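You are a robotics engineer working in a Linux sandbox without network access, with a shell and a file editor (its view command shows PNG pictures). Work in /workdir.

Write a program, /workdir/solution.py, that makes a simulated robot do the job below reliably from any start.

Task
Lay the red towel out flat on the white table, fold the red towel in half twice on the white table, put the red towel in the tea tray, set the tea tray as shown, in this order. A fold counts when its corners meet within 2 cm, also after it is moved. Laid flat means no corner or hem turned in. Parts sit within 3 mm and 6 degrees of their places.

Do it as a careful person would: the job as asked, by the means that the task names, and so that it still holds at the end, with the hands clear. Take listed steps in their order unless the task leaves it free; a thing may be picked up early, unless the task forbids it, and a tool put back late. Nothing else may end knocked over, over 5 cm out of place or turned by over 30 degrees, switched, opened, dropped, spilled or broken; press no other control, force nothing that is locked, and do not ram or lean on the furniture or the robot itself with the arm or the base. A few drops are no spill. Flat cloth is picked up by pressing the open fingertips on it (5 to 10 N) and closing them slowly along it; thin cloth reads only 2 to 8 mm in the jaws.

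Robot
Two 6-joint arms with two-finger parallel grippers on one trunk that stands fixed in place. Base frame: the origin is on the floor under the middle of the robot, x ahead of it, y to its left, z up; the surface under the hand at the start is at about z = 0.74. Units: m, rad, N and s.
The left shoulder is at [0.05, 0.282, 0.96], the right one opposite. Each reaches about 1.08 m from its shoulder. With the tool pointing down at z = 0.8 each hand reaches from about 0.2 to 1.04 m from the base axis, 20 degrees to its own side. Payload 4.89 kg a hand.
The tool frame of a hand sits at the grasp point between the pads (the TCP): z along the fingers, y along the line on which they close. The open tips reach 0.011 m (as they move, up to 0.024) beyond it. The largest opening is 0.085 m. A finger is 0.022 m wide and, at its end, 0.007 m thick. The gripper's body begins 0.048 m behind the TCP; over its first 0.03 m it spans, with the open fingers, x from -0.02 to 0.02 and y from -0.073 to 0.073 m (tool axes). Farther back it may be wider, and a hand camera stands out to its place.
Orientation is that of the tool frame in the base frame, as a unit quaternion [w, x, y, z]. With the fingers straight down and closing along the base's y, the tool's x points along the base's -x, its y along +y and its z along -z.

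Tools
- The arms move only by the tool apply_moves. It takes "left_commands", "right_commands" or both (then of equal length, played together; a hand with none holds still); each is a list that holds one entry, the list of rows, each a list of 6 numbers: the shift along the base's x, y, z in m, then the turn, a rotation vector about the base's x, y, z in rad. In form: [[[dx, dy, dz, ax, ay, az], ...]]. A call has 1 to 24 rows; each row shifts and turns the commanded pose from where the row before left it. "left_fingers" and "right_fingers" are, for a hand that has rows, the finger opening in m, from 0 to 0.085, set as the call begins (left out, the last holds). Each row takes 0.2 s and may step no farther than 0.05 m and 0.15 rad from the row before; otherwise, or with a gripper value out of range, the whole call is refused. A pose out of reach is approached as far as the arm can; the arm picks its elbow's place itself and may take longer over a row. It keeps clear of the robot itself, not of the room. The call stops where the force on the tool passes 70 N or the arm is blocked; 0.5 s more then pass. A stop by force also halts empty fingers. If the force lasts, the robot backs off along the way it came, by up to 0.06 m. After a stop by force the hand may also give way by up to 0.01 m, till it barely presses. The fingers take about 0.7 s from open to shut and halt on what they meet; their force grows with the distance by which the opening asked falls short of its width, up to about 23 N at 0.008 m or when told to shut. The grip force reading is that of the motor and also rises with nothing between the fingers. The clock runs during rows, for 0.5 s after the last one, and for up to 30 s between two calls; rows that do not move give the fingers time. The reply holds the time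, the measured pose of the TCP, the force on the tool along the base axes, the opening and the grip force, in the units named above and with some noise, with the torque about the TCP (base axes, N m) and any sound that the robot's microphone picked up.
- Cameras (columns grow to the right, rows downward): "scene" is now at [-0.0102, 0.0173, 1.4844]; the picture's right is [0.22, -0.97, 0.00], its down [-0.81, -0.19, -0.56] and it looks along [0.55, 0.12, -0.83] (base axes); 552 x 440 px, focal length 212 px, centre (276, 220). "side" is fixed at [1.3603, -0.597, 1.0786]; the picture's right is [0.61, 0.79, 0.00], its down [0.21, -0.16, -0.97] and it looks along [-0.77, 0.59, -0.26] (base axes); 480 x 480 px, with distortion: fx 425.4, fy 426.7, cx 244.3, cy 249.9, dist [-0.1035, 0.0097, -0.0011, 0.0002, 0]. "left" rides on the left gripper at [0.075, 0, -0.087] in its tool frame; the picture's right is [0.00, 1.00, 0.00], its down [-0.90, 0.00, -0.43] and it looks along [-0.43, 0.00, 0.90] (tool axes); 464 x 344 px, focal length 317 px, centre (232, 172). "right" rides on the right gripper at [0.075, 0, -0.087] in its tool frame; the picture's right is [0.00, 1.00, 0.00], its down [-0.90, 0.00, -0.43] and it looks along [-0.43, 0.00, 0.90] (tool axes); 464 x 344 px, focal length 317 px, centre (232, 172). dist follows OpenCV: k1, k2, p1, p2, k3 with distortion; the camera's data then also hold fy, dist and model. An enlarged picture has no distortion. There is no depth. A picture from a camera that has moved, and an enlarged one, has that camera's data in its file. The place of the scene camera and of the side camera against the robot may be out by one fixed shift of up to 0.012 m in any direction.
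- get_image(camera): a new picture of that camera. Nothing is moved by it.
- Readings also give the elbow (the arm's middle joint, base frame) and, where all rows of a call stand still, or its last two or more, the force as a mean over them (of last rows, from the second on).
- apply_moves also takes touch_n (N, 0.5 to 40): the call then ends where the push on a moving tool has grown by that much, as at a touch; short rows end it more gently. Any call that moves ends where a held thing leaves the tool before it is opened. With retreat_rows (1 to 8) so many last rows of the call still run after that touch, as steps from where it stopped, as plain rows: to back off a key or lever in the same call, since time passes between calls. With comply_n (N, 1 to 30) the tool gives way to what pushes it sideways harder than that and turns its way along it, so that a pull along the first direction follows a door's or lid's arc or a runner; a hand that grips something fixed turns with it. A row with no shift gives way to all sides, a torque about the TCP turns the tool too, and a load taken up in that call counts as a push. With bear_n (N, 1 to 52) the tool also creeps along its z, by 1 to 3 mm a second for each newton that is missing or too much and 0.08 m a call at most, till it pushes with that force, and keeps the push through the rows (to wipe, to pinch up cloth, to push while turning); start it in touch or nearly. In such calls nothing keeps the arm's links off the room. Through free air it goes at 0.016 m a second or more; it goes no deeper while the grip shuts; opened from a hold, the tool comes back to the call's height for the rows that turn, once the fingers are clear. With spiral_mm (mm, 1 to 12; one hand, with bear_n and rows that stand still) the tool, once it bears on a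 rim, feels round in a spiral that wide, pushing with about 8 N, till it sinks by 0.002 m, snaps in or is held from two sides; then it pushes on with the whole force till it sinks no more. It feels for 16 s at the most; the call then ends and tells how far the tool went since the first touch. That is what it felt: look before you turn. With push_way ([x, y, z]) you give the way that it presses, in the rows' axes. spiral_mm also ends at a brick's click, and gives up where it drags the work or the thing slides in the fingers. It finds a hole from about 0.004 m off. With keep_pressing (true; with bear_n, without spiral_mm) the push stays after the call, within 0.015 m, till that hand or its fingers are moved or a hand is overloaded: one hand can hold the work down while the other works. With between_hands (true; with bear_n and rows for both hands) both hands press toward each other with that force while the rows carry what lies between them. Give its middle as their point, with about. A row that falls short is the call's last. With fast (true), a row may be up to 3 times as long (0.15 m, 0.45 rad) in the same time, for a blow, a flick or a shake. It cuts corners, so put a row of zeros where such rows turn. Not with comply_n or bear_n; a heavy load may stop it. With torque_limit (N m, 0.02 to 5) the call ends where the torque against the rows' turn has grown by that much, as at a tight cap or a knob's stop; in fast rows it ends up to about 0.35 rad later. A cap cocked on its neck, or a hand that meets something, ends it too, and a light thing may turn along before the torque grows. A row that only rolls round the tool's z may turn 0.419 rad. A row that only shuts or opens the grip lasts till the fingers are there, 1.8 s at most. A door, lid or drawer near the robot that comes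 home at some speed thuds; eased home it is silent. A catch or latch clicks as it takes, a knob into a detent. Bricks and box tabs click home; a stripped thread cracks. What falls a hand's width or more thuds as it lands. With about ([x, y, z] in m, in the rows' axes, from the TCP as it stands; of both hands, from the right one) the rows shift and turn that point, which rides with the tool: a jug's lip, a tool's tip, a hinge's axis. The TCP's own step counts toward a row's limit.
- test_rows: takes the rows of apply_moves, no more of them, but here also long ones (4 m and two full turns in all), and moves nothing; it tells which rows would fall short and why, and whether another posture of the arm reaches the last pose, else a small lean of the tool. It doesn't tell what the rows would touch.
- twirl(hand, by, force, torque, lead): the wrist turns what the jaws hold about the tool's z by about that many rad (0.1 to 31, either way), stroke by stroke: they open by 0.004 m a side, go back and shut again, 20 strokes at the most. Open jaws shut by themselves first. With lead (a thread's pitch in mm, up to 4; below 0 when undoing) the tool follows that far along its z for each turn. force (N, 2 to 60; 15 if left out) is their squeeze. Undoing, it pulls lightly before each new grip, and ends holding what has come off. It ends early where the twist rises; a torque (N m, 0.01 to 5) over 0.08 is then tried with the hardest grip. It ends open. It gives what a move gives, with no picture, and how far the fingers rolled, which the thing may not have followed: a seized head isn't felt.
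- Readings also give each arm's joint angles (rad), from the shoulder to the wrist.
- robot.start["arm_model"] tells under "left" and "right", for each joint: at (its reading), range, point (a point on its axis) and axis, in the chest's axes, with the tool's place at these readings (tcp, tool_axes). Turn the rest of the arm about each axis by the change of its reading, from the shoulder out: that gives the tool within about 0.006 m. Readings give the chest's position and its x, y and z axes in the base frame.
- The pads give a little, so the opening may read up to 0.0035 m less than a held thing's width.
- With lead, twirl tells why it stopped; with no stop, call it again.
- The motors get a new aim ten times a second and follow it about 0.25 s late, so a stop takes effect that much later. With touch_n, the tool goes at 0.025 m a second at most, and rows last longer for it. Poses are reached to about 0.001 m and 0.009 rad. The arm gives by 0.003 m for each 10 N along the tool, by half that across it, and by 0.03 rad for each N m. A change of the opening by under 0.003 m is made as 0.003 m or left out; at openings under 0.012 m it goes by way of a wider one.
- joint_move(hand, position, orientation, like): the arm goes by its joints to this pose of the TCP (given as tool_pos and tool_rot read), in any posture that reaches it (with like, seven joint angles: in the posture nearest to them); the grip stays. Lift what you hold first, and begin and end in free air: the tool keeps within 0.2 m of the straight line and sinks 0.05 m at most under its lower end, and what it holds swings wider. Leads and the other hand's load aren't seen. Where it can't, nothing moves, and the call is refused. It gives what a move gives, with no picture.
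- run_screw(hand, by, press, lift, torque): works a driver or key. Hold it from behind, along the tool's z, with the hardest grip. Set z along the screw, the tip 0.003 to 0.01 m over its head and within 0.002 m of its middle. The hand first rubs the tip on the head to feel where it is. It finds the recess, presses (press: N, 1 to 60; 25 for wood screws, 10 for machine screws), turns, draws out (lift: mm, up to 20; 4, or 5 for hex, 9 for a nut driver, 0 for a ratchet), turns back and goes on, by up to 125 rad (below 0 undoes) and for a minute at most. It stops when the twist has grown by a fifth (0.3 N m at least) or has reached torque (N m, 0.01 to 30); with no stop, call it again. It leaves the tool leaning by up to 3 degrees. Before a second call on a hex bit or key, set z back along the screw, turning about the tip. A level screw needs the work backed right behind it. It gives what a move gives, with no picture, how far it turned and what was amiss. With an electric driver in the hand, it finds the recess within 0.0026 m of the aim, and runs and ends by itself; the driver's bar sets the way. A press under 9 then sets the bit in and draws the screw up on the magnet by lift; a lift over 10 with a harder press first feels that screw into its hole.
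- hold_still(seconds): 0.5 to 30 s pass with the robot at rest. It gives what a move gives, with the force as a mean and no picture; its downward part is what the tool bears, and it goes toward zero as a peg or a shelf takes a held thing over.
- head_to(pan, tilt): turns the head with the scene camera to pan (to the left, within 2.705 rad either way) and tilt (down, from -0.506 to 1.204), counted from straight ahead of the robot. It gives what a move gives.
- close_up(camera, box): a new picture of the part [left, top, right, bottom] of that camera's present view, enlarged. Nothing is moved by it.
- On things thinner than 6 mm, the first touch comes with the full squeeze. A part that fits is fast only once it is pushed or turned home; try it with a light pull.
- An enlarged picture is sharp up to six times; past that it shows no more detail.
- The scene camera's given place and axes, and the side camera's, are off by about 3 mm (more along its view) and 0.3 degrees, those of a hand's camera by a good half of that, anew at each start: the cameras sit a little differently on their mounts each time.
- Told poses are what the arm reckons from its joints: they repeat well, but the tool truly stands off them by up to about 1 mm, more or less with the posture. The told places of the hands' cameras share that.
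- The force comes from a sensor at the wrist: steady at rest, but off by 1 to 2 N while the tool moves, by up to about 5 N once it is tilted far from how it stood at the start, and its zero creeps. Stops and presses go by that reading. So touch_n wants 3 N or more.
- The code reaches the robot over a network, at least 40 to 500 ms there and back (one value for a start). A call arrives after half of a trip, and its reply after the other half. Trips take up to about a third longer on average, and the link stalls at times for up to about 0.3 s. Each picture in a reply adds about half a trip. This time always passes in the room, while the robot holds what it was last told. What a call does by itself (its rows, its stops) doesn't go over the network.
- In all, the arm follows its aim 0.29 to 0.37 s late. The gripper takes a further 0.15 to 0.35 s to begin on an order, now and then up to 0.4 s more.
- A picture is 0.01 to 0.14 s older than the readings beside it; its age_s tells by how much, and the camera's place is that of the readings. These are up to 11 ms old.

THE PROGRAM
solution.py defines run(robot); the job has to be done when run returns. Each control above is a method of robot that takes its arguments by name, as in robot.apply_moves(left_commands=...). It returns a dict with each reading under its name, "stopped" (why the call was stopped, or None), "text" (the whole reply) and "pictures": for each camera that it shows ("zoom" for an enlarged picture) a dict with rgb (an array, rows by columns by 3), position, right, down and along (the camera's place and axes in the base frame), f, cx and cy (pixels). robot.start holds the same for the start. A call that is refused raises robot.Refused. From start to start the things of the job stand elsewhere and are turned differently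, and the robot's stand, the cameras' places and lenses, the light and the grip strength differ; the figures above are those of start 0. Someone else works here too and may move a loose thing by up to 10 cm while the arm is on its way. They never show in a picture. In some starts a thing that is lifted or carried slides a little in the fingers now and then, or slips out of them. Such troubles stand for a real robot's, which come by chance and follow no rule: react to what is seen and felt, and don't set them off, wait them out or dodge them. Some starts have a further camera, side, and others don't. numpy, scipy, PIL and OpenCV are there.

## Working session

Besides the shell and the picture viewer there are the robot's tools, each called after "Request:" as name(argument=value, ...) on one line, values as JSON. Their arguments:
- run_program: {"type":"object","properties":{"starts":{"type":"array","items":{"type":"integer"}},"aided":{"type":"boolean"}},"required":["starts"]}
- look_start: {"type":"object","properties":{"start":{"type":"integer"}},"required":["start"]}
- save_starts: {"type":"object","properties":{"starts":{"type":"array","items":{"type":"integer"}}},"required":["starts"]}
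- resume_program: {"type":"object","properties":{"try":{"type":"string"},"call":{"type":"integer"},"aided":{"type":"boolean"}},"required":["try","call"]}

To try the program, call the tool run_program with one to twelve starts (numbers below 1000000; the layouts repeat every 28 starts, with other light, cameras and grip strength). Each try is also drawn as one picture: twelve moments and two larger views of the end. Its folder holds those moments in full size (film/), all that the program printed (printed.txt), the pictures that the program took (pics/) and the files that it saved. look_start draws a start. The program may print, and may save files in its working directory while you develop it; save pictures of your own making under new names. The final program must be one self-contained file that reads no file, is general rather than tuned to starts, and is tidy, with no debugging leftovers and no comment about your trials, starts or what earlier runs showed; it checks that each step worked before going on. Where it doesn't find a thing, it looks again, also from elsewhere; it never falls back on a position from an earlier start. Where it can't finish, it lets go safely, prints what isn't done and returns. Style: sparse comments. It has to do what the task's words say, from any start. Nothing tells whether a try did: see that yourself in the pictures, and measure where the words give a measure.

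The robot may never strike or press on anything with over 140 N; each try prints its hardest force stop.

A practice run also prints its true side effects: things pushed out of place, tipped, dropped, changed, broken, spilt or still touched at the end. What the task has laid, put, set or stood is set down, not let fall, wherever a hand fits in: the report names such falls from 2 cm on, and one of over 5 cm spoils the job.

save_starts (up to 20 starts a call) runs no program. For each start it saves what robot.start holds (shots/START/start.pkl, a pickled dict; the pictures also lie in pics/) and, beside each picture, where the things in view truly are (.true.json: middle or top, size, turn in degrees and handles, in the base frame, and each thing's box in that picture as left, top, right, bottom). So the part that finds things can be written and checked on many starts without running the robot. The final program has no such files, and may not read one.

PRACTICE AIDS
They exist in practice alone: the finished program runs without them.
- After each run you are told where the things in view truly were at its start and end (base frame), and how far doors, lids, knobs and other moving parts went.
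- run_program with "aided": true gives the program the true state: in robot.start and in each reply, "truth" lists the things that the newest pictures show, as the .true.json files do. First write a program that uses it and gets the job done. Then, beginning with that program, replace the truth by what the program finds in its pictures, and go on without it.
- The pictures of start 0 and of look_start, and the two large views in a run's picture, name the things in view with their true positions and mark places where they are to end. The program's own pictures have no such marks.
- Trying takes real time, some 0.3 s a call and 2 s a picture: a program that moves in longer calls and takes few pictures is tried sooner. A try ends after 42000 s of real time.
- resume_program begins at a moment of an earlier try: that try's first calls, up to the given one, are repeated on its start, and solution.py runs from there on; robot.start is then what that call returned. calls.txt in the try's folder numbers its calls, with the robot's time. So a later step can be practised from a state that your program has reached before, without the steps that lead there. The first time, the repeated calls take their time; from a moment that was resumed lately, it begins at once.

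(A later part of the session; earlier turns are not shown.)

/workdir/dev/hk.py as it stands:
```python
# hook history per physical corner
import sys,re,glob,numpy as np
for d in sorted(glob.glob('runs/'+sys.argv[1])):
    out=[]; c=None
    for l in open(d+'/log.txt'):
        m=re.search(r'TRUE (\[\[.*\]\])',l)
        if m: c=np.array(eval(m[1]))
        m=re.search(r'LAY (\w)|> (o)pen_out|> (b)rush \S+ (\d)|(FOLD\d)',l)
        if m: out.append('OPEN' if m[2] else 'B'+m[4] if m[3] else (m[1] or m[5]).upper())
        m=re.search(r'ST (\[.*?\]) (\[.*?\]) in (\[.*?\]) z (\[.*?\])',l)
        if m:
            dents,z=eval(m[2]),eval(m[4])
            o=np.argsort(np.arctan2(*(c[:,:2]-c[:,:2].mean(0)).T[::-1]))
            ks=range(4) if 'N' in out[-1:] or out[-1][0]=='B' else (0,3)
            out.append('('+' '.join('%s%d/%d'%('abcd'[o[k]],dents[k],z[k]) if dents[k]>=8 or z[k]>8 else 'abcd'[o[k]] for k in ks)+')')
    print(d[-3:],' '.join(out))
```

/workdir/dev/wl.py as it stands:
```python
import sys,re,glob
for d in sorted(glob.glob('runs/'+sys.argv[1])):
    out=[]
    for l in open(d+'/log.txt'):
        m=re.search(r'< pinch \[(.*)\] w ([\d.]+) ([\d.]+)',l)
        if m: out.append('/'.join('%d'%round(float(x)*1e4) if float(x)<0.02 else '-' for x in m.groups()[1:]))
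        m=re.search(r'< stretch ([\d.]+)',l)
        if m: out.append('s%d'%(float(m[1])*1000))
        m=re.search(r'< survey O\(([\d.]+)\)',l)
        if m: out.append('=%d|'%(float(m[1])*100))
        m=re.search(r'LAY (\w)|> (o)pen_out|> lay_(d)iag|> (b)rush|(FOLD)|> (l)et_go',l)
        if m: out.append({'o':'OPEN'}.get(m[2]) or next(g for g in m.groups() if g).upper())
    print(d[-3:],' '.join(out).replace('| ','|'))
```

Request:
run_program(starts=[186,187,188,189,190,191,192,193,194,195,196,197], aided=true)

```text
start 186: the program ran to its end; ended at 539 s after 274 calls; force stops 0; side effects: none; picture: runs/088_start186/film.png
truly, at the start (base frame, m): red towel middle [0.93, -0.049, 0.768], its own corners [[0.955, -0.044, 0.741], [1.036, -0.049, 0.741], [0.87, -0.022, 0.755], [0.772, -0.105, 0.743]], 17% lying open; white table top [0.87, 0.085, 0.74], turned 0.0 degrees; tea tray top [0.395, -0.138, 0.744], turned 0.0 degrees; glass holder middle [0.252, 0.124, 0.755], turned 74.0 degrees; gold-rimmed tea glass middle [0.269, 0.2, 0.78], turned 6.0 degrees; glass holder middle [0.35, 0.123, 0.755], turned 100.0 degrees; gold-rimmed tea glass middle [0.444, 0.203, 0.78], turned -96.0 degrees; glass holder middle [0.429, 0.112, 0.755], turned -79.0 degrees; gold-rimmed tea glass middle [0.518, 0.192, 0.78], turned 86.0 degrees; sugar shaker middle [0.518, 0.107, 0.772], turned 83.0 degrees; tea tray leaflet middle [0.44, 0.344, 0.873], turned 0.0 degrees; tea tray middle [0.395, -0.095, 0.752], turned 0.0 degrees; upholstery button middle [0.52, 0.545, 0.806], turned 90.0 degrees; fixings tray middle [0.66, 0.57, 0.82], turned 90.0 degrees; button press lever middle [0.375, 0.582, 1.125], turned to -0.0 degrees (shut 0.0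, open 80.0); button press ram middle [0.36, 0.55, 0.896], slid to 0.0 (shut 0.0, open 0.042)
truly, at the end (base frame, m): red towel middle [0.407, -0.137, 0.747], its own corners [[0.297, -0.064, 0.746], [0.302, -0.068, 0.745], [0.299, -0.057, 0.75], [0.3, -0.058, 0.747]], 26% lying open; white table top [0.87, 0.085, 0.74], turned 0.0 degrees; tea tray top [0.395, -0.138, 0.744], turned 0.0 degrees; glass holder middle [0.29, 0.006, 0.759], turned 34.0 degrees; gold-rimmed tea glass middle [0.29, 0.007, 0.789], turned -5.0 degrees; glass holder middle [0.421, 0.006, 0.759], turned 101.0 degrees; gold-rimmed tea glass middle [0.357, 0.007, 0.789], turned -97.0 degrees; glass holder middle [0.356, 0.006, 0.759], turned -115.0 degrees; gold-rimmed tea glass middle [0.421, 0.005, 0.789], turned 85.0 degrees; sugar shaker middle [0.493, 0.005, 0.776], turned 82.0 degrees; tea tray middle [0.395, -0.095, 0.752], turned 0.0 degrees; tea tray leaflet middle [0.44, 0.344, 0.873], turned 0.0 degrees
truly, parts that move: button press lever turns from 0 (shut) to 80 (open) degrees: -0 at the start, -0 to -0 on the way, -0 at the end; button press ram slides from 0 (shut) to 42 (open) mm: 0 at the start, 0 to 0 on the way, 0 at the end
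Done.

start 187: the program ran to its end; ended at 569 s after 281 calls; force stops 0; side effects: none; picture: runs/088_start187/film.png
truly, at the start (base frame, m): red towel middle [0.93, -0.049, 0.768], its own corners [[0.955, -0.044, 0.741], [1.036, -0.049, 0.741], [0.87, -0.022, 0.755], [0.772, -0.105, 0.743]], 17% lying open; white table top [0.87, 0.085, 0.74], turned 0.0 degrees; tea tray top [0.395, -0.138, 0.744], turned 0.0 degrees; glass holder middle [0.247, 0.101, 0.755], turned 1.0 degrees; gold-rimmed tea glass middle [0.284, 0.184, 0.78], turned -70.0 degrees; glass holder middle [0.314, 0.096, 0.755], turned -7.0 degrees; gold-rimmed tea glass middle [0.433, 0.187, 0.78], turned -9.0 degrees; glass holder middle [0.462, 0.102, 0.755], turned -99.0 degrees; gold-rimmed tea glass middle [0.53, 0.188, 0.78], turned -102.0 degrees; sugar shaker middle [0.55, 0.112, 0.772], turned -7.0 degrees; hex nut middle [0.686, 0.508, 0.809], turned 93.0 degrees; hex nut middle [0.642, 0.51, 0.809], turned 89.0 degrees; hex nut middle [0.686, 0.545, 0.809], turned 92.0 degrees; fixings tray middle [0.66, 0.57, 0.82], turned 90.0 degrees; hex nut middle [0.685, 0.58, 0.809], turned 92.0 degrees; hex nut middle [0.641, 0.582, 0.809], turned 91.0 degrees
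truly, at the end (base frame, m): red towel middle [0.399, -0.131, 0.747], its own corners [[0.293, -0.057, 0.746], [0.295, -0.055, 0.745], [0.295, -0.047, 0.749], [0.294, -0.05, 0.747]], 27% lying open; white table top [0.87, 0.085, 0.74], turned 0.0 degrees; tea tray top [0.395, -0.138, 0.744], turned 0.0 degrees; glass holder middle [0.356, 0.006, 0.759], turned -16.0 degrees; gold-rimmed tea glass middle [0.29, 0.005, 0.789], turned -82.0 degrees; glass holder middle [0.29, 0.005, 0.759], turned 16.0 degrees; gold-rimmed tea glass middle [0.356, 0.006, 0.789], turned -9.0 degrees; glass holder middle [0.421, 0.006, 0.759], turned -71.0 degrees; gold-rimmed tea glass middle [0.421, 0.005, 0.789], turned -79.0 degrees; sugar shaker middle [0.492, 0.006, 0.776], turned -7.0 degrees; tea tray middle [0.395, -0.095, 0.752], turned 0.0 degrees; tea tray leaflet middle [0.445, 0.334, 0.873], turned 1.0 degrees; hex nut middle [0.685, 0.58, 0.809], turned 92.0 degrees
truly, parts that move: button press lever turns from 0 (shut) to 80 (open) degrees: -0 at the start, -0 to -0 on the way, -0 at the end
Done.

start 188: the program ran to its end; ended at 705 s after 331 calls; force stops 0; side effects: none; picture: runs/088_start188/film.png
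truly, at the start (base frame, m): red towel middle [0.93, -0.049, 0.768], its own corners [[0.955, -0.044, 0.741], [1.036, -0.049, 0.741], [0.87, -0.022, 0.755], [0.772, -0.105, 0.743]], 17% lying open; white table top [0.87, 0.085, 0.74], turned 0.0 degrees; tea tray top [0.395, -0.138, 0.744], turned 0.0 degrees; glass holder middle [0.277, 0.106, 0.755], turned 5.0 degrees; gold-rimmed tea glass middle [0.258, 0.198, 0.78], turned -126.0 degrees; glass holder middle [0.37, 0.105, 0.755], turned 93.0 degrees; gold-rimmed tea glass middle [0.344, 0.179, 0.78], turned -11.0 degrees; glass holder middle [0.436, 0.116, 0.755], turned -3.0 degrees; gold-rimmed tea glass middle [0.479, 0.203, 0.78], turned 4.0 degrees; sugar shaker middle [0.534, 0.133, 0.772], turned 1.0 degrees; hex nut middle [0.686, 0.509, 0.809], turned 93.0 degrees; hex nut middle [0.641, 0.511, 0.809], turned 89.0 degrees; hex nut middle [0.686, 0.545, 0.809], turned 92.0 degrees; hex nut middle [0.64, 0.544, 0.809], turned 90.0 degrees; fixings tray middle [0.66, 0.57, 0.82], turned 90.0 degrees; tea tray leaflet middle [0.44, 0.344, 0.873], turned 0.0 degrees
truly, at the end (base frame, m): red towel middle [0.401, -0.128, 0.748], its own corners [[0.301, -0.05, 0.746], [0.305, -0.044, 0.746], [0.295, -0.046, 0.752], [0.296, -0.042, 0.749]], 26% lying open; white table top [0.87, 0.085, 0.74], turned 0.0 degrees; tea tray top [0.39, -0.138, 0.744], turned -1.0 degrees; glass holder middle [0.289, 0.008, 0.759], turned -46.0 degrees; gold-rimmed tea glass middle [0.354, 0.006, 0.789], turned -138.0 degrees; glass holder middle [0.354, 0.006, 0.759], turned 136.0 degrees; gold-rimmed tea glass middle [0.289, 0.008, 0.789], turned -10.0 degrees; glass holder middle [0.419, 0.005, 0.759], turned -14.0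 degrees; gold-rimmed tea glass middle [0.419, 0.005, 0.789], turned 4.0 degrees; sugar shaker middle [0.492, 0.003, 0.776], turned 3.0 degrees; tea tray middle [0.391, -0.095, 0.752], turned -1.0 degrees; tea tray leaflet middle [0.44, 0.344, 0.873], turned 0.0 degrees
Starting over, as this failed: fold it once
Done.

start 189: the program ran to its end; ended at 654 s after 330 calls; force stops 0; side effects: none; picture: runs/088_start189/film.png
truly, at the start (base frame, m): red towel middle [0.93, -0.049, 0.768], its own corners [[0.955, -0.044, 0.741], [1.036, -0.049, 0.741], [0.87, -0.022, 0.755], [0.772, -0.105, 0.743]], 17% lying open; white table top [0.87, 0.085, 0.74], turned 0.0 degrees; tea tray top [0.395, -0.138, 0.744], turned 0.0 degrees; glass holder middle [0.256, 0.102, 0.755], turned 150.0 degrees; gold-rimmed tea glass middle [0.294, 0.191, 0.78], turned -2.0 degrees; glass holder middle [0.354, 0.097, 0.755], turned -174.0 degrees; gold-rimmed tea glass middle [0.366, 0.175, 0.78], turned 15.0 degrees; glass holder middle [0.433, 0.098, 0.755], turned 5.0 degrees; gold-rimmed tea glass middle [0.451, 0.185, 0.78], turned 31.0 degrees; sugar shaker middle [0.54, 0.175, 0.772], turned 125.0 degrees; tea tray leaflet middle [0.45, 0.332, 0.873], turned 0.0 degrees; upholstery button middle [0.52, 0.5, 0.806], turned 90.0 degrees; upholstery button middle [0.52, 0.545, 0.806], turned 90.0 degrees; tea tray middle [0.395, -0.095, 0.752], turned 0.0 degrees; fixings tray middle [0.66, 0.57, 0.82], turned 90.0 degrees; hex nut middle [0.641, 0.582, 0.809], turned 91.0 degrees
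truly, at the end (base frame, m): red towel middle [0.408, -0.13, 0.748], its own corners [[0.304, -0.049, 0.746], [0.312, -0.052, 0.745], [0.3, -0.048, 0.751], [0.3, -0.049, 0.747]], 26% lying open; white table top [0.87, 0.085, 0.74], turned 0.0 degrees; tea tray top [0.395, -0.138, 0.744], turned 0.0 degrees; glass holder middle [0.289, 0.005, 0.759], turned 132.0 degrees; gold-rimmed tea glass middle [0.422, 0.004, 0.789], turned -14.0 degrees; glass holder middle [0.355, 0.006, 0.759], turned 145.0 degrees; gold-rimmed tea glass middle [0.289, 0.005, 0.789], turned 18.0 degrees; glass holder middle [0.421, 0.004, 0.759], turned -72.0 degrees; gold-rimmed tea glass middle [0.355, 0.006, 0.789], turned 31.0 degrees; sugar shaker middle [0.493, 0.006, 0.776], turned 125.0 degrees; tea tray middle [0.395, -0.095, 0.752], turned 0.0 degrees; tea tray leaflet middle [0.45, 0.332, 0.873], turned 0.0 degrees
truly, parts that move: button press lever turns from 0 (shut) to 80 (open) degrees: -0 at the start, -0 to -0 on the way, -0 at the end; button press ram slides from 0 (shut) to 42 (open) mm: 0 at the start, 0 to 0 on the way, 0 at the end
Trying again: the tea glass is not where it was
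Done.

start 190: the program ran to its end; ended at 1096 s after 527 calls; force stops 0; side effects: none; picture: runs/088_start190/film.png
truly, at the start (base frame, m): red towel middle [0.93, -0.049, 0.768], its own corners [[0.955, -0.044, 0.741], [1.036, -0.049, 0.741], [0.87, -0.022, 0.755], [0.772, -0.105, 0.743]], 17% lying open; white table top [0.87, 0.085, 0.74], turned 0.0 degrees; tea tray top [0.395, -0.138, 0.744], turned 0.0 degrees; glass holder middle [0.264, 0.103, 0.755], turned -176.0 degrees; gold-rimmed tea glass middle [0.271, 0.193, 0.78], turned 71.0 degrees; glass holder middle [0.343, 0.104, 0.755], turned -116.0 degrees; gold-rimmed tea glass middle [0.366, 0.184, 0.78], turned 11.0 degrees; glass holder middle [0.437, 0.134, 0.755], turned 6.0 degrees; gold-rimmed tea glass middle [0.51, 0.191, 0.78], turned -180.0 degrees; sugar shaker middle [0.537, 0.097, 0.772], turned 6.0 degrees; tea tray leaflet middle [0.44, 0.344, 0.873], turned 0.0 degrees; tea tray middle [0.395, -0.095, 0.752], turned 0.0 degrees; upholstery button middle [0.52, 0.5, 0.806], turned 90.0 degrees; button press lever middle [0.375, 0.582, 1.125], turned to -0.0 degrees (shut 0.0, open 80.0); upholstery button middle [0.52, 0.545, 0.806], turned 90.0 degrees; button press ram middle [0.36, 0.55, 0.896], slid to 0.0 (shut 0.0, open 0.042)
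truly, at the end (base frame, m): red towel middle [0.394, -0.143, 0.747], its own corners [[0.288, -0.069, 0.745], [0.282, -0.072, 0.747], [0.283, -0.066, 0.749], [0.284, -0.069, 0.75]], 27% lying open; white table top [0.87, 0.085, 0.74], turned 0.0 degrees; tea tray top [0.386, -0.153, 0.744], turned 1.0 degrees; glass holder middle [0.279, -0.01, 0.759], turned 143.0 degrees; gold-rimmed tea glass middle [0.344, -0.008, 0.789], turned 59.0 degrees; glass holder middle [0.344, -0.009, 0.759], turned -151.0 degrees; gold-rimmed tea glass middle [0.279, -0.01, 0.789], turned 8.0 degrees; glass holder middle [0.408, -0.01, 0.759], turned 2.0 degrees; gold-rimmed tea glass middle [0.408, -0.01, 0.789], turned -179.0 degrees; sugar shaker middle [0.483, -0.009, 0.776], turned 7.0 degrees; tea tray middle [0.386, -0.11, 0.752], turned 1.0 degrees; tea tray leaflet middle [0.44, 0.344, 0.873], turned 0.0 degrees
truly, parts that move: button press lever turns from 0 (shut) to 80 (open) degrees: -0 at the start, -0 to -0 on the way, -0 at the end; button press ram slides from 0 (shut) to 42 (open) mm: 0 at the start, 0 to 0 on the way, 0 at the end
Starting over, as this failed: fold it once
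Trying again: stopped in row 6 (right hand): the held thing left the tool; the commanded pose is now the measured one
Trying again: the tea glass did not go into its place
Done.

start 191: the program ran to its end; ended at 770 s after 363 calls; force stops 0; side effects: none; picture: runs/088_start191/film.png
truly, at the start (base frame, m): red towel middle [0.93, -0.049, 0.768], its own corners [[0.955, -0.044, 0.741], [1.036, -0.049, 0.741], [0.87, -0.022, 0.755], [0.772, -0.105, 0.743]], 17% lying open; white table top [0.87, 0.085, 0.74], turned 0.0 degrees; tea tray top [0.395, -0.138, 0.744], turned 0.0 degrees; glass holder middle [0.268, 0.097, 0.755], turned -76.0 degrees; gold-rimmed tea glass middle [0.28, 0.192, 0.78], turned 0.0 degrees; glass holder middle [0.353, 0.094, 0.755], turned 0.0 degrees; gold-rimmed tea glass middle [0.354, 0.182, 0.78], turned 2.0 degrees; glass holder middle [0.448, 0.11, 0.755], turned -128.0 degrees; gold-rimmed tea glass middle [0.452, 0.189, 0.78], turned -6.0 degrees; sugar shaker middle [0.533, 0.149, 0.772], turned 74.0 degrees; tea tray leaflet middle [0.448, 0.332, 0.873], turned 0.0 degrees; upholstery button middle [0.52, 0.5, 0.806], turned 90.0 degrees; hex nut middle [0.64, 0.543, 0.809], turned 90.0 degrees; fixings tray middle [0.66, 0.57, 0.82], turned 90.0 degrees; upholstery button middle [0.52, 0.545, 0.806], turned 90.0 degrees; hex nut middle [0.641, 0.582, 0.809], turned 91.0 degrees
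truly, at the end (base frame, m): red towel middle [0.403, -0.13, 0.748], its own corners [[0.303, -0.046, 0.745], [0.297, -0.053, 0.751], [0.292, -0.054, 0.753], [0.293, -0.058, 0.754]], 26% lying open; white table top [0.87, 0.085, 0.74], turned 0.0 degrees; tea tray top [0.393, -0.137, 0.744], turned -1.0 degrees; glass holder middle [0.291, 0.008, 0.759], turned -109.0 degrees; gold-rimmed tea glass middle [0.355, 0.009, 0.789], turned -12.0 degrees; glass holder middle [0.355, 0.008, 0.759], turned -78.0 degrees; gold-rimmed tea glass middle [0.291, 0.007, 0.789], turned -2.0 degrees; glass holder middle [0.422, 0.006, 0.759], turned -174.0 degrees; gold-rimmed tea glass middle [0.422, 0.005, 0.789], turned -6.0 degrees; sugar shaker middle [0.494, 0.004, 0.776], turned 78.0 degrees; tea tray middle [0.394, -0.094, 0.752], turned -1.0 degrees; tea tray leaflet middle [0.448, 0.332, 0.873], turned 0.0 degrees; hex nut middle [0.64, 0.543, 0.809], turned 90.0 degrees
truly, parts that move: button press lever turns from 0 (shut) to 80 (open) degrees: -0 at the start, -0 to -0 on the way, -0 at the end
Trying again: stopped in row 6 (right hand): the held thing left the tool; the commanded pose is now the measured one
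Done.

start 192: the program ran to its end; ended at 1020 s after 429 calls; force stops 0; side effects: none; picture: runs/088_start192/film.png
truly, at the start (base frame, m): red towel middle [0.93, -0.099, 0.768], its own corners [[0.955, -0.094, 0.741], [1.036, -0.099, 0.741], [0.87, -0.072, 0.755], [0.772, -0.155, 0.743]], 17% lying open; white table top [0.87, 0.035, 0.74], turned 0.0 degrees; tea tray top [0.395, -0.188, 0.744], turned 0.0 degrees; glass holder middle [0.246, 0.048, 0.755], turned 168.0 degrees; gold-rimmed tea glass middle [0.258, 0.149, 0.78], turned -8.0 degrees; glass holder middle [0.326, 0.051, 0.755], turned -159.0 degrees; gold-rimmed tea glass middle [0.361, 0.149, 0.78], turned -14.0 degrees; glass holder middle [0.435, 0.058, 0.755], turned 34.0 degrees; gold-rimmed tea glass middle [0.445, 0.144, 0.78], turned -1.0 degrees; sugar shaker middle [0.528, 0.13, 0.772], turned 70.0 degrees; tea tray leaflet middle [0.439, 0.298, 0.873], turned -1.0 degrees; tea tray middle [0.395, -0.145, 0.752], turned 0.0 degrees; upholstery button middle [0.52, 0.45, 0.806], turned 90.0 degrees; button press ram middle [0.36, 0.5, 0.896], slid to 0.0 (shut 0.0, open 0.042); upholstery button middle [0.52, 0.495, 0.806], turned 90.0 degrees; button press lever middle [0.375, 0.532, 1.125], turned to -0.0 degrees (shut 0.0, open 80.0)
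truly, at the end (base frame, m): red towel middle [0.397, -0.182, 0.748], its own corners [[0.288, -0.105, 0.745], [0.297, -0.105, 0.745], [0.291, -0.104, 0.748], [0.286, -0.108, 0.746]], 26% lying open; white table top [0.87, 0.035, 0.74], turned 0.0 degrees; tea tray top [0.395, -0.188, 0.744], turned 0.0 degrees; glass holder middle [0.29, -0.044, 0.759], turned 139.0 degrees; gold-rimmed tea glass middle [0.29, -0.045, 0.789], turned -19.0 degrees; glass holder middle [0.356, -0.044, 0.759], turned -171.0 degrees; gold-rimmed tea glass middle [0.355, -0.044, 0.789], turned -13.0 degrees; glass holder middle [0.421, -0.045, 0.759], turned -6.0 degrees; gold-rimmed tea glass middle [0.421, -0.045, 0.789], turned -1.0 degrees; sugar shaker middle [0.492, -0.045, 0.776], turned 70.0 degrees; tea tray middle [0.395, -0.145, 0.752], turned 0.0 degrees; tea tray leaflet middle [0.439, 0.298, 0.873], turned -1.0 degrees; hex nut middle [0.685, 0.53, 0.809], turned 92.0 degrees; fixings tray middle [0.66, 0.52, 0.82], turned 90.0 degrees; hex nut middle [0.641, 0.532, 0.809], turned 91.0 degrees
truly, parts that move: button press ram slides from 0 (shut) to 42 (open) mm: 0 at the start, 0 to 0 on the way, 0 at the end; button press lever turns from 0 (shut) to 80 (open) degrees: -0 at the start, -0 to -0 on the way, -0 at the end
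Done.

start 193: the program ran to its end; ended at 625 s after 288 calls; force stops 0; side effects: none; picture: runs/088_start193/film.png
truly, at the start (base frame, m): red towel middle [0.93, -0.049, 0.768], its own corners [[0.955, -0.044, 0.741], [1.036, -0.049, 0.741], [0.87, -0.022, 0.755], [0.772, -0.105, 0.743]], 17% lying open; white table top [0.87, 0.085, 0.74], turned 0.0 degrees; tea tray top [0.395, -0.138, 0.744], turned 0.0 degrees; glass holder middle [0.276, 0.1, 0.755], turned -98.0 degrees; gold-rimmed tea glass middle [0.275, 0.182, 0.78], turned 151.0 degrees; glass holder middle [0.375, 0.094, 0.755], turned 5.0 degrees; gold-rimmed tea glass middle [0.369, 0.188, 0.78], turned -82.0 degrees; glass holder middle [0.492, 0.096, 0.755], turned -11.0 degrees; gold-rimmed tea glass middle [0.456, 0.189, 0.78], turned 13.0 degrees; sugar shaker middle [0.539, 0.18, 0.772], turned -68.0 degrees; hex nut middle [0.642, 0.51, 0.809], turned 89.0 degrees; hex nut middle [0.686, 0.508, 0.809], turned 93.0 degrees; tea tray leaflet middle [0.468, 0.341, 0.873], turned 0.0 degrees; hex nut middle [0.64, 0.543, 0.809], turned 90.0 degrees; upholstery button middle [0.52, 0.5, 0.806], turned 90.0 degrees; hex nut middle [0.686, 0.545, 0.809], turned 92.0 degrees
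truly, at the end (base frame, m): red towel middle [0.398, -0.133, 0.747], its own corners [[0.291, -0.057, 0.746], [0.294, -0.059, 0.745], [0.292, -0.05, 0.749], [0.29, -0.053, 0.748]], 27% lying open; white table top [0.87, 0.085, 0.74], turned 0.0 degrees; tea tray top [0.395, -0.138, 0.744], turned 0.0 degrees; glass holder middle [0.29, 0.005, 0.759], turned -164.0 degrees; gold-rimmed tea glass middle [0.29, 0.004, 0.789], turned 138.0 degrees; glass holder middle [0.355, 0.006, 0.759], turned -43.0 degrees; gold-rimmed tea glass middle [0.355, 0.006, 0.789], turned -83.0 degrees; glass holder middle [0.42, 0.006, 0.759], turned -70.0 degrees; gold-rimmed tea glass middle [0.42, 0.007, 0.789], turned 11.0 degrees; sugar shaker middle [0.494, 0.004, 0.776], turned -70.0 degrees; tea tray middle [0.395, -0.095, 0.752], turned 0.0 degrees; tea tray leaflet middle [0.468, 0.337, 0.873], turned -1.0 degrees
Done.

start 194: the program ran to its end; ended at 1538 s after 650 calls; force stops 0; side effects: none; picture: runs/088_start194/film.png
truly, at the start (base frame, m): red towel middle [0.93, -0.049, 0.768], its own corners [[0.955, -0.044, 0.741], [1.036, -0.049, 0.741], [0.87, -0.022, 0.755], [0.772, -0.105, 0.743]], 17% lying open; white table top [0.87, 0.085, 0.74], turned 0.0 degrees; tea tray top [0.395, -0.138, 0.744], turned 0.0 degrees; glass holder middle [0.288, 0.114, 0.755], turned -3.0 degrees; gold-rimmed tea glass middle [0.283, 0.198, 0.78], turned -164.0 degrees; glass holder middle [0.366, 0.104, 0.755], turned 1.0 degrees; gold-rimmed tea glass middle [0.368, 0.187, 0.78], turned 48.0 degrees; glass holder middle [0.435, 0.098, 0.755], turned 2.0 degrees; gold-rimmed tea glass middle [0.441, 0.179, 0.78], turned 3.0 degrees; sugar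 shaker middle [0.526, 0.164, 0.772], turned 147.0 degrees; tea tray leaflet middle [0.44, 0.344, 0.873], turned 0.0 degrees; button press lever middle [0.375, 0.582, 1.125], turned to -0.0 degrees (shut 0.0, open 80.0); button press ram middle [0.36, 0.55, 0.896], slid to 0.0 (shut 0.0, open 0.042); hex nut middle [0.641, 0.511, 0.809], turned 89.0 degrees; upholstery button middle [0.52, 0.545, 0.806], turned 90.0 degrees; hex nut middle [0.686, 0.509, 0.809], turned 93.0 degrees
truly, at the end (base frame, m): red towel middle [0.816, -0.187, 0.744], its own corners [[0.89, -0.081, 0.741], [0.881, -0.075, 0.746], [0.885, -0.074, 0.748], [0.887, -0.077, 0.748]], 27% lying open; white table top [0.87, 0.085, 0.74], turned 0.0 degrees; tea tray top [0.395, -0.138, 0.744], turned 0.0 degrees; glass holder middle [0.288, 0.114, 0.755], turned -3.0 degrees; gold-rimmed tea glass middle [0.283, 0.198, 0.78], turned -164.0 degrees; glass holder middle [0.366, 0.104, 0.755], turned 1.0 degrees; gold-rimmed tea glass middle [0.368, 0.187, 0.78], turned 48.0 degrees; glass holder middle [0.435, 0.098, 0.755], turned 2.0 degrees; gold-rimmed tea glass middle [0.441, 0.179, 0.78], turned 3.0 degrees; sugar shaker middle [0.526, 0.164, 0.772], turned 147.0 degrees; tea tray leaflet middle [0.44, 0.344, 0.873], turned 0.0 degrees; button press ram middle [0.36, 0.55, 0.896], slid to 0.0 (shut 0.0, open 0.042); fixings tray middle [0.66, 0.57, 0.82], turned 90.0 degrees
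truly, parts that move: button press lever turns from 0 (shut) to 80 (open) degrees: -0 at the start, -0 to -0 on the way, -0 at the end; button press ram slides from 0 (shut) to 42 (open) mm: 0 at the start, 0 to 0 on the way, 0 at the end
Starting over, as this failed: fold it once
Trying again: there is no room for the hand at a corner

start 195: the program ran to its end; ended at 635 s after 306 calls; force stops 0; side effects: none; picture: runs/088_start195/film.png
truly, at the start (base frame, m): red towel middle [0.93, -0.049, 0.768], its own corners [[0.955, -0.044, 0.741], [1.036, -0.049, 0.741], [0.87, -0.022, 0.755], [0.772, -0.105, 0.743]], 17% lying open; white table top [0.87, 0.085, 0.74], turned 0.0 degrees; tea tray top [0.395, -0.138, 0.744], turned 0.0 degrees; glass holder middle [0.252, 0.1, 0.755], turned 113.0 degrees; gold-rimmed tea glass middle [0.28, 0.192, 0.78], turned 0.0 degrees; glass holder middle [0.356, 0.117, 0.755], turned 53.0 degrees; gold-rimmed tea glass middle [0.36, 0.192, 0.78], turned 0.0 degrees; glass holder middle [0.443, 0.101, 0.755], turned 6.0 degrees; gold-rimmed tea glass middle [0.44, 0.192, 0.78], turned 0.0 degrees; sugar shaker middle [0.529, 0.169, 0.772], turned -14.0 degrees; tea tray leaflet middle [0.438, 0.336, 0.873], turned -2.0 degrees; upholstery button middle [0.52, 0.5, 0.806], turned 90.0 degrees; fixings tray middle [0.66, 0.57, 0.82], turned 90.0 degrees; hex nut middle [0.641, 0.582, 0.809], turned 91.0 degrees; upholstery button middle [0.52, 0.545, 0.806], turned 90.0 degrees; upholstery button middle [0.52, 0.59, 0.806], turned 90.0 degrees
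truly, at the end (base frame, m): red towel middle [0.406, -0.131, 0.748], its own corners [[0.302, -0.056, 0.746], [0.306, -0.057, 0.745], [0.296, -0.051, 0.75], [0.298, -0.052, 0.749]], 26% lying open; white table top [0.87, 0.085, 0.74], turned 0.0 degrees; tea tray top [0.395, -0.138, 0.744], turned 0.0 degrees; glass holder middle [0.29, 0.006, 0.759], turned 90.0 degrees; gold-rimmed tea glass middle [0.29, 0.006, 0.789], turned -12.0 degrees; glass holder middle [0.421, 0.005, 0.759], turned -21.0 degrees; gold-rimmed tea glass middle [0.356, 0.007, 0.789], turned 0.0 degrees; glass holder middle [0.355, 0.006, 0.759], turned -45.0 degrees; gold-rimmed tea glass middle [0.421, 0.004, 0.789], turned 0.0 degrees; sugar shaker middle [0.492, 0.005, 0.776], turned -14.0 degrees; tea tray middle [0.395, -0.095, 0.752], turned 0.0 degrees; tea tray leaflet middle [0.438, 0.336, 0.873], turned -2.0 degrees
Trying again: stopped in row 5 (right hand): the held thing left the tool; the commanded pose is now the measured one
Done.

start 196: the program ran to its end; ended at 620 s after 274 calls; force stops 0; side effects: none; picture: runs/088_start196/film.png
truly, at the start (base frame, m): red towel middle [0.93, -0.049, 0.768], its own corners [[0.955, -0.044, 0.741], [1.036, -0.049, 0.741], [0.87, -0.022, 0.755], [0.772, -0.105, 0.743]], 17% lying open; white table top [0.87, 0.085, 0.74], turned 0.0 degrees; tea tray top [0.395, -0.138, 0.744], turned 0.0 degrees; glass holder middle [0.287, 0.107, 0.755], turned 26.0 degrees; gold-rimmed tea glass middle [0.281, 0.184, 0.78], turned -85.0 degrees; glass holder middle [0.367, 0.111, 0.755], turned -7.0 degrees; gold-rimmed tea glass middle [0.378, 0.196, 0.78], turned -30.0 degrees; glass holder middle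 [0.515, 0.098, 0.755], turned 3.0 degrees; gold-rimmed tea glass middle [0.469, 0.184, 0.78], turned 67.0 degrees; sugar shaker middle [0.591, 0.19, 0.772], turned -4.0 degrees; tea tray leaflet middle [0.44, 0.344, 0.873], turned 0.0 degrees; tea tray middle [0.395, -0.095, 0.752], turned 0.0 degrees; upholstery button middle [0.52, 0.5, 0.806], turned 90.0 degrees; button press ram middle [0.36, 0.55, 0.896], slid to 0.0 (shut 0.0, open 0.042); button press lever middle [0.375, 0.582, 1.125], turned to -0.0 degrees (shut 0.0, open 80.0); upholstery button middle [0.52, 0.545, 0.806], turned 90.0 degrees
truly, at the end (base frame, m): red towel middle [0.399, -0.135, 0.747], its own corners [[0.291, -0.059, 0.746], [0.294, -0.062, 0.745], [0.29, -0.059, 0.75], [0.291, -0.06, 0.748]], 27% lying open; white table top [0.87, 0.085, 0.74], turned 0.0 degrees; tea tray top [0.395, -0.138, 0.744], turned 0.0 degrees; glass holder middle [0.29, 0.006, 0.759], turned -33.0 degrees; gold-rimmed tea glass middle [0.29, 0.006, 0.789], turned -97.0 degrees; glass holder middle [0.355, 0.006, 0.759], turned -48.0 degrees; gold-rimmed tea glass middle [0.422, 0.005, 0.789], turned -32.0 degrees; glass holder middle [0.421, 0.005, 0.759], turned 13.0 degrees; gold-rimmed tea glass middle [0.355, 0.006, 0.789], turned 66.0 degrees; sugar shaker middle [0.494, 0.004, 0.776], turned -5.0 degrees; tea tray middle [0.395, -0.095, 0.752], turned 0.0 degrees; tea tray leaflet middle [0.44, 0.344, 0.873], turned 0.0 degrees; hex nut middle [0.64, 0.543, 0.809], turned 90.0 degrees
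truly, parts that move: button press ram slides from 0 (shut) to 42 (open) mm: 0 at the start, 0 to 0 on the way, 0 at the end; button press lever turns from 0 (shut) to 80 (open) degrees: -0 at the start, -0 to -0 on the way, -0 at the end
Done.

start 197: the program ran to its end; ended at 679 s after 345 calls; force stops 0; side effects: none; picture: runs/088_start197/film.png
truly, at the start (base frame, m): red towel middle [0.93, -0.049, 0.768], its own corners [[0.955, -0.044, 0.741], [1.036, -0.049, 0.741], [0.87, -0.022, 0.755], [0.772, -0.105, 0.743]], 17% lying open; white table top [0.87, 0.085, 0.74], turned 0.0 degrees; tea tray top [0.395, -0.138, 0.744], turned 0.0 degrees; glass holder middle [0.262, 0.101, 0.755], turned 26.0 degrees; gold-rimmed tea glass middle [0.239, 0.189, 0.78], turned -7.0 degrees; glass holder middle [0.365, 0.111, 0.755], turned 13.0 degrees; gold-rimmed tea glass middle [0.326, 0.189, 0.78], turned -16.0 degrees; glass holder middle [0.444, 0.1, 0.755], turned 1.0 degrees; gold-rimmed tea glass middle [0.447, 0.19, 0.78], turned 50.0 degrees; sugar shaker middle [0.519, 0.099, 0.772], turned -3.0 degrees; tea tray leaflet middle [0.44, 0.344, 0.873], turned 0.0 degrees; upholstery button middle [0.52, 0.5, 0.806], turned 90.0 degrees; upholstery button middle [0.52, 0.545, 0.806], turned 90.0 degrees; button press ram middle [0.36, 0.55, 0.896], slid to 0.0 (shut 0.0, open 0.042); button press lever middle [0.375, 0.582, 1.125], turned to -0.0 degrees (shut 0.0, open 80.0); upholstery button middle [0.52, 0.59, 0.806], turned 90.0 degrees
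truly, at the end (base frame, m): red towel middle [0.404, -0.127, 0.748], its own corners [[0.297, -0.055, 0.746], [0.3, -0.055, 0.745], [0.295, -0.046, 0.752], [0.299, -0.047, 0.746]], 27% lying open; white table top [0.87, 0.085, 0.74], turned 0.0 degrees; tea tray top [0.395, -0.138, 0.744], turned 0.0 degrees; glass holder middle [0.291, 0.006, 0.759], turned 55.0 degrees; gold-rimmed tea glass middle [0.335, 0.178, 0.78], turned -3.0 degrees; glass holder middle [0.356, 0.006, 0.759], turned 30.0 degrees; gold-rimmed tea glass middle [0.29, 0.005, 0.789], turned -16.0 degrees; glass holder middle [0.421, 0.006, 0.759], turned -40.0 degrees; gold-rimmed tea glass middle [0.356, 0.006, 0.789], turned 50.0 degrees; sugar shaker middle [0.519, 0.099, 0.772], turned -3.0 degrees; tea tray leaflet middle [0.44, 0.344, 0.873], turned 0.0 degrees; tea tray middle [0.395, -0.095, 0.752], turned 0.0 degrees; upholstery button middle [0.52, 0.5, 0.806], turned 90.0 degrees
truly, parts that move: button press ram slides from 0 (shut) to 42 (open) mm: 0 at the start, 0 to 0 on the way, 0 at the end; button press lever turns from 0 (shut) to 80 (open) degrees: -0 at the start, -0 to -0 on the way, -0 at the end
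Trying again: the tea glass is not where it was
Looking again: the right hand fell short
Looking again: the right hand fell short
Looking again: the right hand fell short
Trying again: the tea glass is not where it was
Looking again: the right hand fell short
Looking again: the right hand fell short
Looking again: the right hand fell short
Trying again: the tea glass is not where it was
Looking again: the right hand fell short
Looking again: the right hand fell short
Looking again: the right hand fell short
Trying again: the tea glass is not where it was
Looking again: the right hand fell short
Looking again: the right hand fell short
Looking again: the right hand fell short
Trying again: the tea glass is not where it was
Looking again: the right hand fell short
Looking again: the right hand fell short
Looking again: the right hand fell short
Trying again: the tea glass is not where it was
Looking again: the right hand fell short
Looking again: the right hand fell short
Looking again: the right hand fell short
Trying again: the tea glass is not where it was
Looking again: the right hand fell short
Looking again: the right hand fell short
Looking again: the right hand fell short
Trying again: the tea glass is not where it was
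Stopped: these are not in place: tea glass, sugar shaker
Not done: set the tray
```

```bash
cd /workdir; python3 dev/wl.py '088*'; python3 dev/hk.py '088*'; for d in runs/088*; do echo "${d: -3} $(grep -hE "FOLD|SETT|IN " $d/log.txt | sed -E 's/.*(FOLD1|FOLD2|SETTLED|IN) .* D ([0-9 ]*) \(.*/\1 \2/' | awk '{m=0; for(i=2;i<=7;i++) if($i<150&&$i>m) m=$i; printf "%s %d | ",$1,m}')"; done
```

```text
186 =19|=19|OPEN -/24 24/24 D s453 F 24/24 s414 =98|N 28/24 s412 =105|20/24 FOLD FOLD
187 =19|=19|OPEN -/27 23/27 D s400 F 23/27 s414 =98|N 23/27 s414 =106|23/27 FOLD FOLD
188 =19|=19|OPEN -/24 20/24 D s452 F 24/24 s424 =102|20/20 FOLD =54|OPEN -/24 24/24 D s451 F 24/24 s423 =102|24/33 FOLD FOLD
189 =20|=20|OPEN -/27 27/27 D s432 F 24/27 s424 =96|N 24/24 s415 =108|B =108|20/27 FOLD FOLD
190 =19|=19|OPEN -/25 28/25 D s393 F 25/25 s413 =100|B =100|20/25 FOLD =57|OPEN -/25 20/25 D s452 F 20/25 s415 =101|B =101|O 20/25 s415 =86|N 20/25 s414 =98|B =98|O 25/25 s407 =90|B =90|O 20/28 s412 =86|N 20/28 s423 =100|20/25 FOLD FOLD
191 =19|=19|OPEN -/24 27/24 D s394 F 24/24 s402 =95|O 19/24 s402 =88|N 27/24 s410 =101|B =101|19/27 FOLD FOLD
192 =19|=19|OPEN -/24 32/24 D s384 32/24 D s282 O 36/24 s346 =71|F 40/20 s357 =73|O 36/28 s361 =80|O 64/24 s354 =78|O 20/24 s392 =78|B =79|O 44/24 s360 =70|O 20/28 s386 =75|O 40/28 s359 =82|B =82|N 24/28 s414 =101|24/28 FOLD FOLD
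193 =20|=20|OPEN -/30 96/30 D s382 F 19/30 s410 =97|N 30/30 s415 =108|19/22 FOLD FOLD
194 =19|=19|OPEN -/24 24/24 D s406 F 28/24 s411 =100|20/20 FOLD =56|OPEN -/28 24/28 D s432 F 24/28 s415 =102|B =102|O 20/24 s400 =87|N 24/28 s413 =101|B =85|F 32/20 s414 =80|B =81|N 20/24 s411 =99|B =100|O 28/24 s411 =87|B =89|O 20/28 s404 =88|N 20/24 s412 =102|B =96|O =96|OPEN -/24 44/24 D s403 F 40/28 s403 =86|O 20/24 s412 =91|B =92|O 0/24 28/24 s395 =81|B =79|O 16/28 36/28 s394 =78|O 20/28 s406 =88|B =88|N 28/28 s413 =100|B =101|O 112/28 s411 =92|B =92|O 20/24 s408 =89|N 28/28 s412 =102|B =102|24/24 FOLD FOLD
195 =19|=19|OPEN -/29 21/25 D s452 F 29/29 s416 =99|N 25/29 s413 =107|25/25 FOLD FOLD
196 =20|=20|OPEN -/24 20/24 D s454 F 24/24 s415 =103|N 24/29 s423 =108|24/24 FOLD FOLD
197 =19|=19|OPEN -/29 26/29 D s452 F 67/29 s423 =97|N 29/29 s423 =107|19/26 FOLD FOLD
186 OPEN F (c b) N (c d a b) FOLD1 FOLD2
187 OPEN F (c b) N (c d5/13 a b) FOLD1 FOLD2
188 OPEN F (c b) FOLD1 OPEN F (c b) FOLD1 FOLD2
189 OPEN F (c b) N (c d8/18 a b) B1 (c d1/9 a b) FOLD1 FOLD2
190 OPEN F (c b9/1) B3 (c d a b8/1) FOLD1 OPEN F (c b15/1) B3 (c d a b16/1) O (d a) N (d c b5/14 a8/1) B3 (d c b4/14 a) O (c b15/1) B3 (c d a b15/1) O (d a) N (d c b4/13 a) FOLD1 FOLD2
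191 OPEN F (c b24/1) O (d a) N (d c b13/11 a) B2 (d c b6/11 a) FOLD1 FOLD2
192 OPEN O F O (d a) O O (d a16/10) B3 (d c b6/19 a5/11) O O O (c b8/1) B3 (c d9/4 a28/6 b) N (c d a b) FOLD1 FOLD2
193 OPEN F (c b5/9) N (c d3/9 a b) FOLD1 FOLD2
194 OPEN F (c b) FOLD1 OPEN F (c b25/1) B3 (c d a b25/1) O (d a) N (d c b17/22 a) B2 (d c b61/11 a11/5) F (d a8/6) B3 (d c3/18 b20/12 a) N (d c b2/17 a8/3) B3 (d c b2/17 a) O (c b21/1) B3 (c d a12/13 b24/1) O (d a3/10) N (d c b19/20 a) B2 (d c b43/5 a) O (d a) OPEN F (d a13/9) O (c b14/1) B3 (c d a1/11 b13/1) O (d a21/6) B3 (d c15/3 b12/1 a9/1) O O (d a9/10) B3 (d c b12/7 a8/9) N (d c b13/15 a) B2 (d c b9/17 a) O (c b15/1) B3 (c d a b13/1) O (d a) N (d c b12/14 a) B2 (d c b7/16 a) FOLD1 FOLD2
195 OPEN F (c b) N (c d4/10 a b) FOLD1 FOLD2
196 OPEN F (c b) N (c d a b) FOLD1 FOLD2
197 OPEN F (c b) N (c d7/13 a b) FOLD1 FOLD2
186 FOLD1 9 | FOLD2 6 | IN 12 | 
187 FOLD1 14 | FOLD2 11 | IN 10 | 
188 FOLD1 34 | FOLD1 3 | FOLD2 12 | IN 12 | 
189 FOLD1 9 | FOLD2 8 | SETTLED 11 | IN 14 | 
190 FOLD1 49 | FOLD1 17 | FOLD2 11 | SETTLED 11 | IN 7 | 
191 FOLD1 19 | FOLD2 13 | SETTLED 15 | IN 17 | 
192 FOLD1 7 | FOLD2 7 | SETTLED 10 | IN 11 | 
193 FOLD1 7 | FOLD2 6 | IN 10 | 
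194 FOLD1 33 | FOLD1 26 | FOLD2 19 | SETTLED 11 | 
195 FOLD1 15 | FOLD2 10 | IN 12 | 
196 FOLD1 7 | FOLD2 7 | IN 7 | 
197 FOLD1 15 | FOLD2 9 | IN 12 | 
```

```bash
cd /workdir; ls; wc -l src/*; cat mk.sh
```

```text
__pycache__
brief.sh
dev
fl.sh
last.sh
lg.py
mk.sh
mont.py
om.sh
pics
rr.sh
runs
shots
solution.py
src
start0
summ.py
sv.sh
v
zm.sh
zz.sh
  116 src/a_base.py
  156 src/b_arms.py
  130 src/c_outline.py
  392 src/d_towel.py
  178 src/e_fold.py
  418 src/f_tea.py
   60 src/g_run.py
 1450 total
#!/bin/bash
# mk.sh [dev run file]: build solution.py
if [ -n "$1" ]; then cat src/*.py dev/hook.py "$@" > solution.py; else cat src/*.py > solution.py; fi
python3 -m py_compile solution.py && python3 -m pyflakes solution.py 2>/dev/null | head
```

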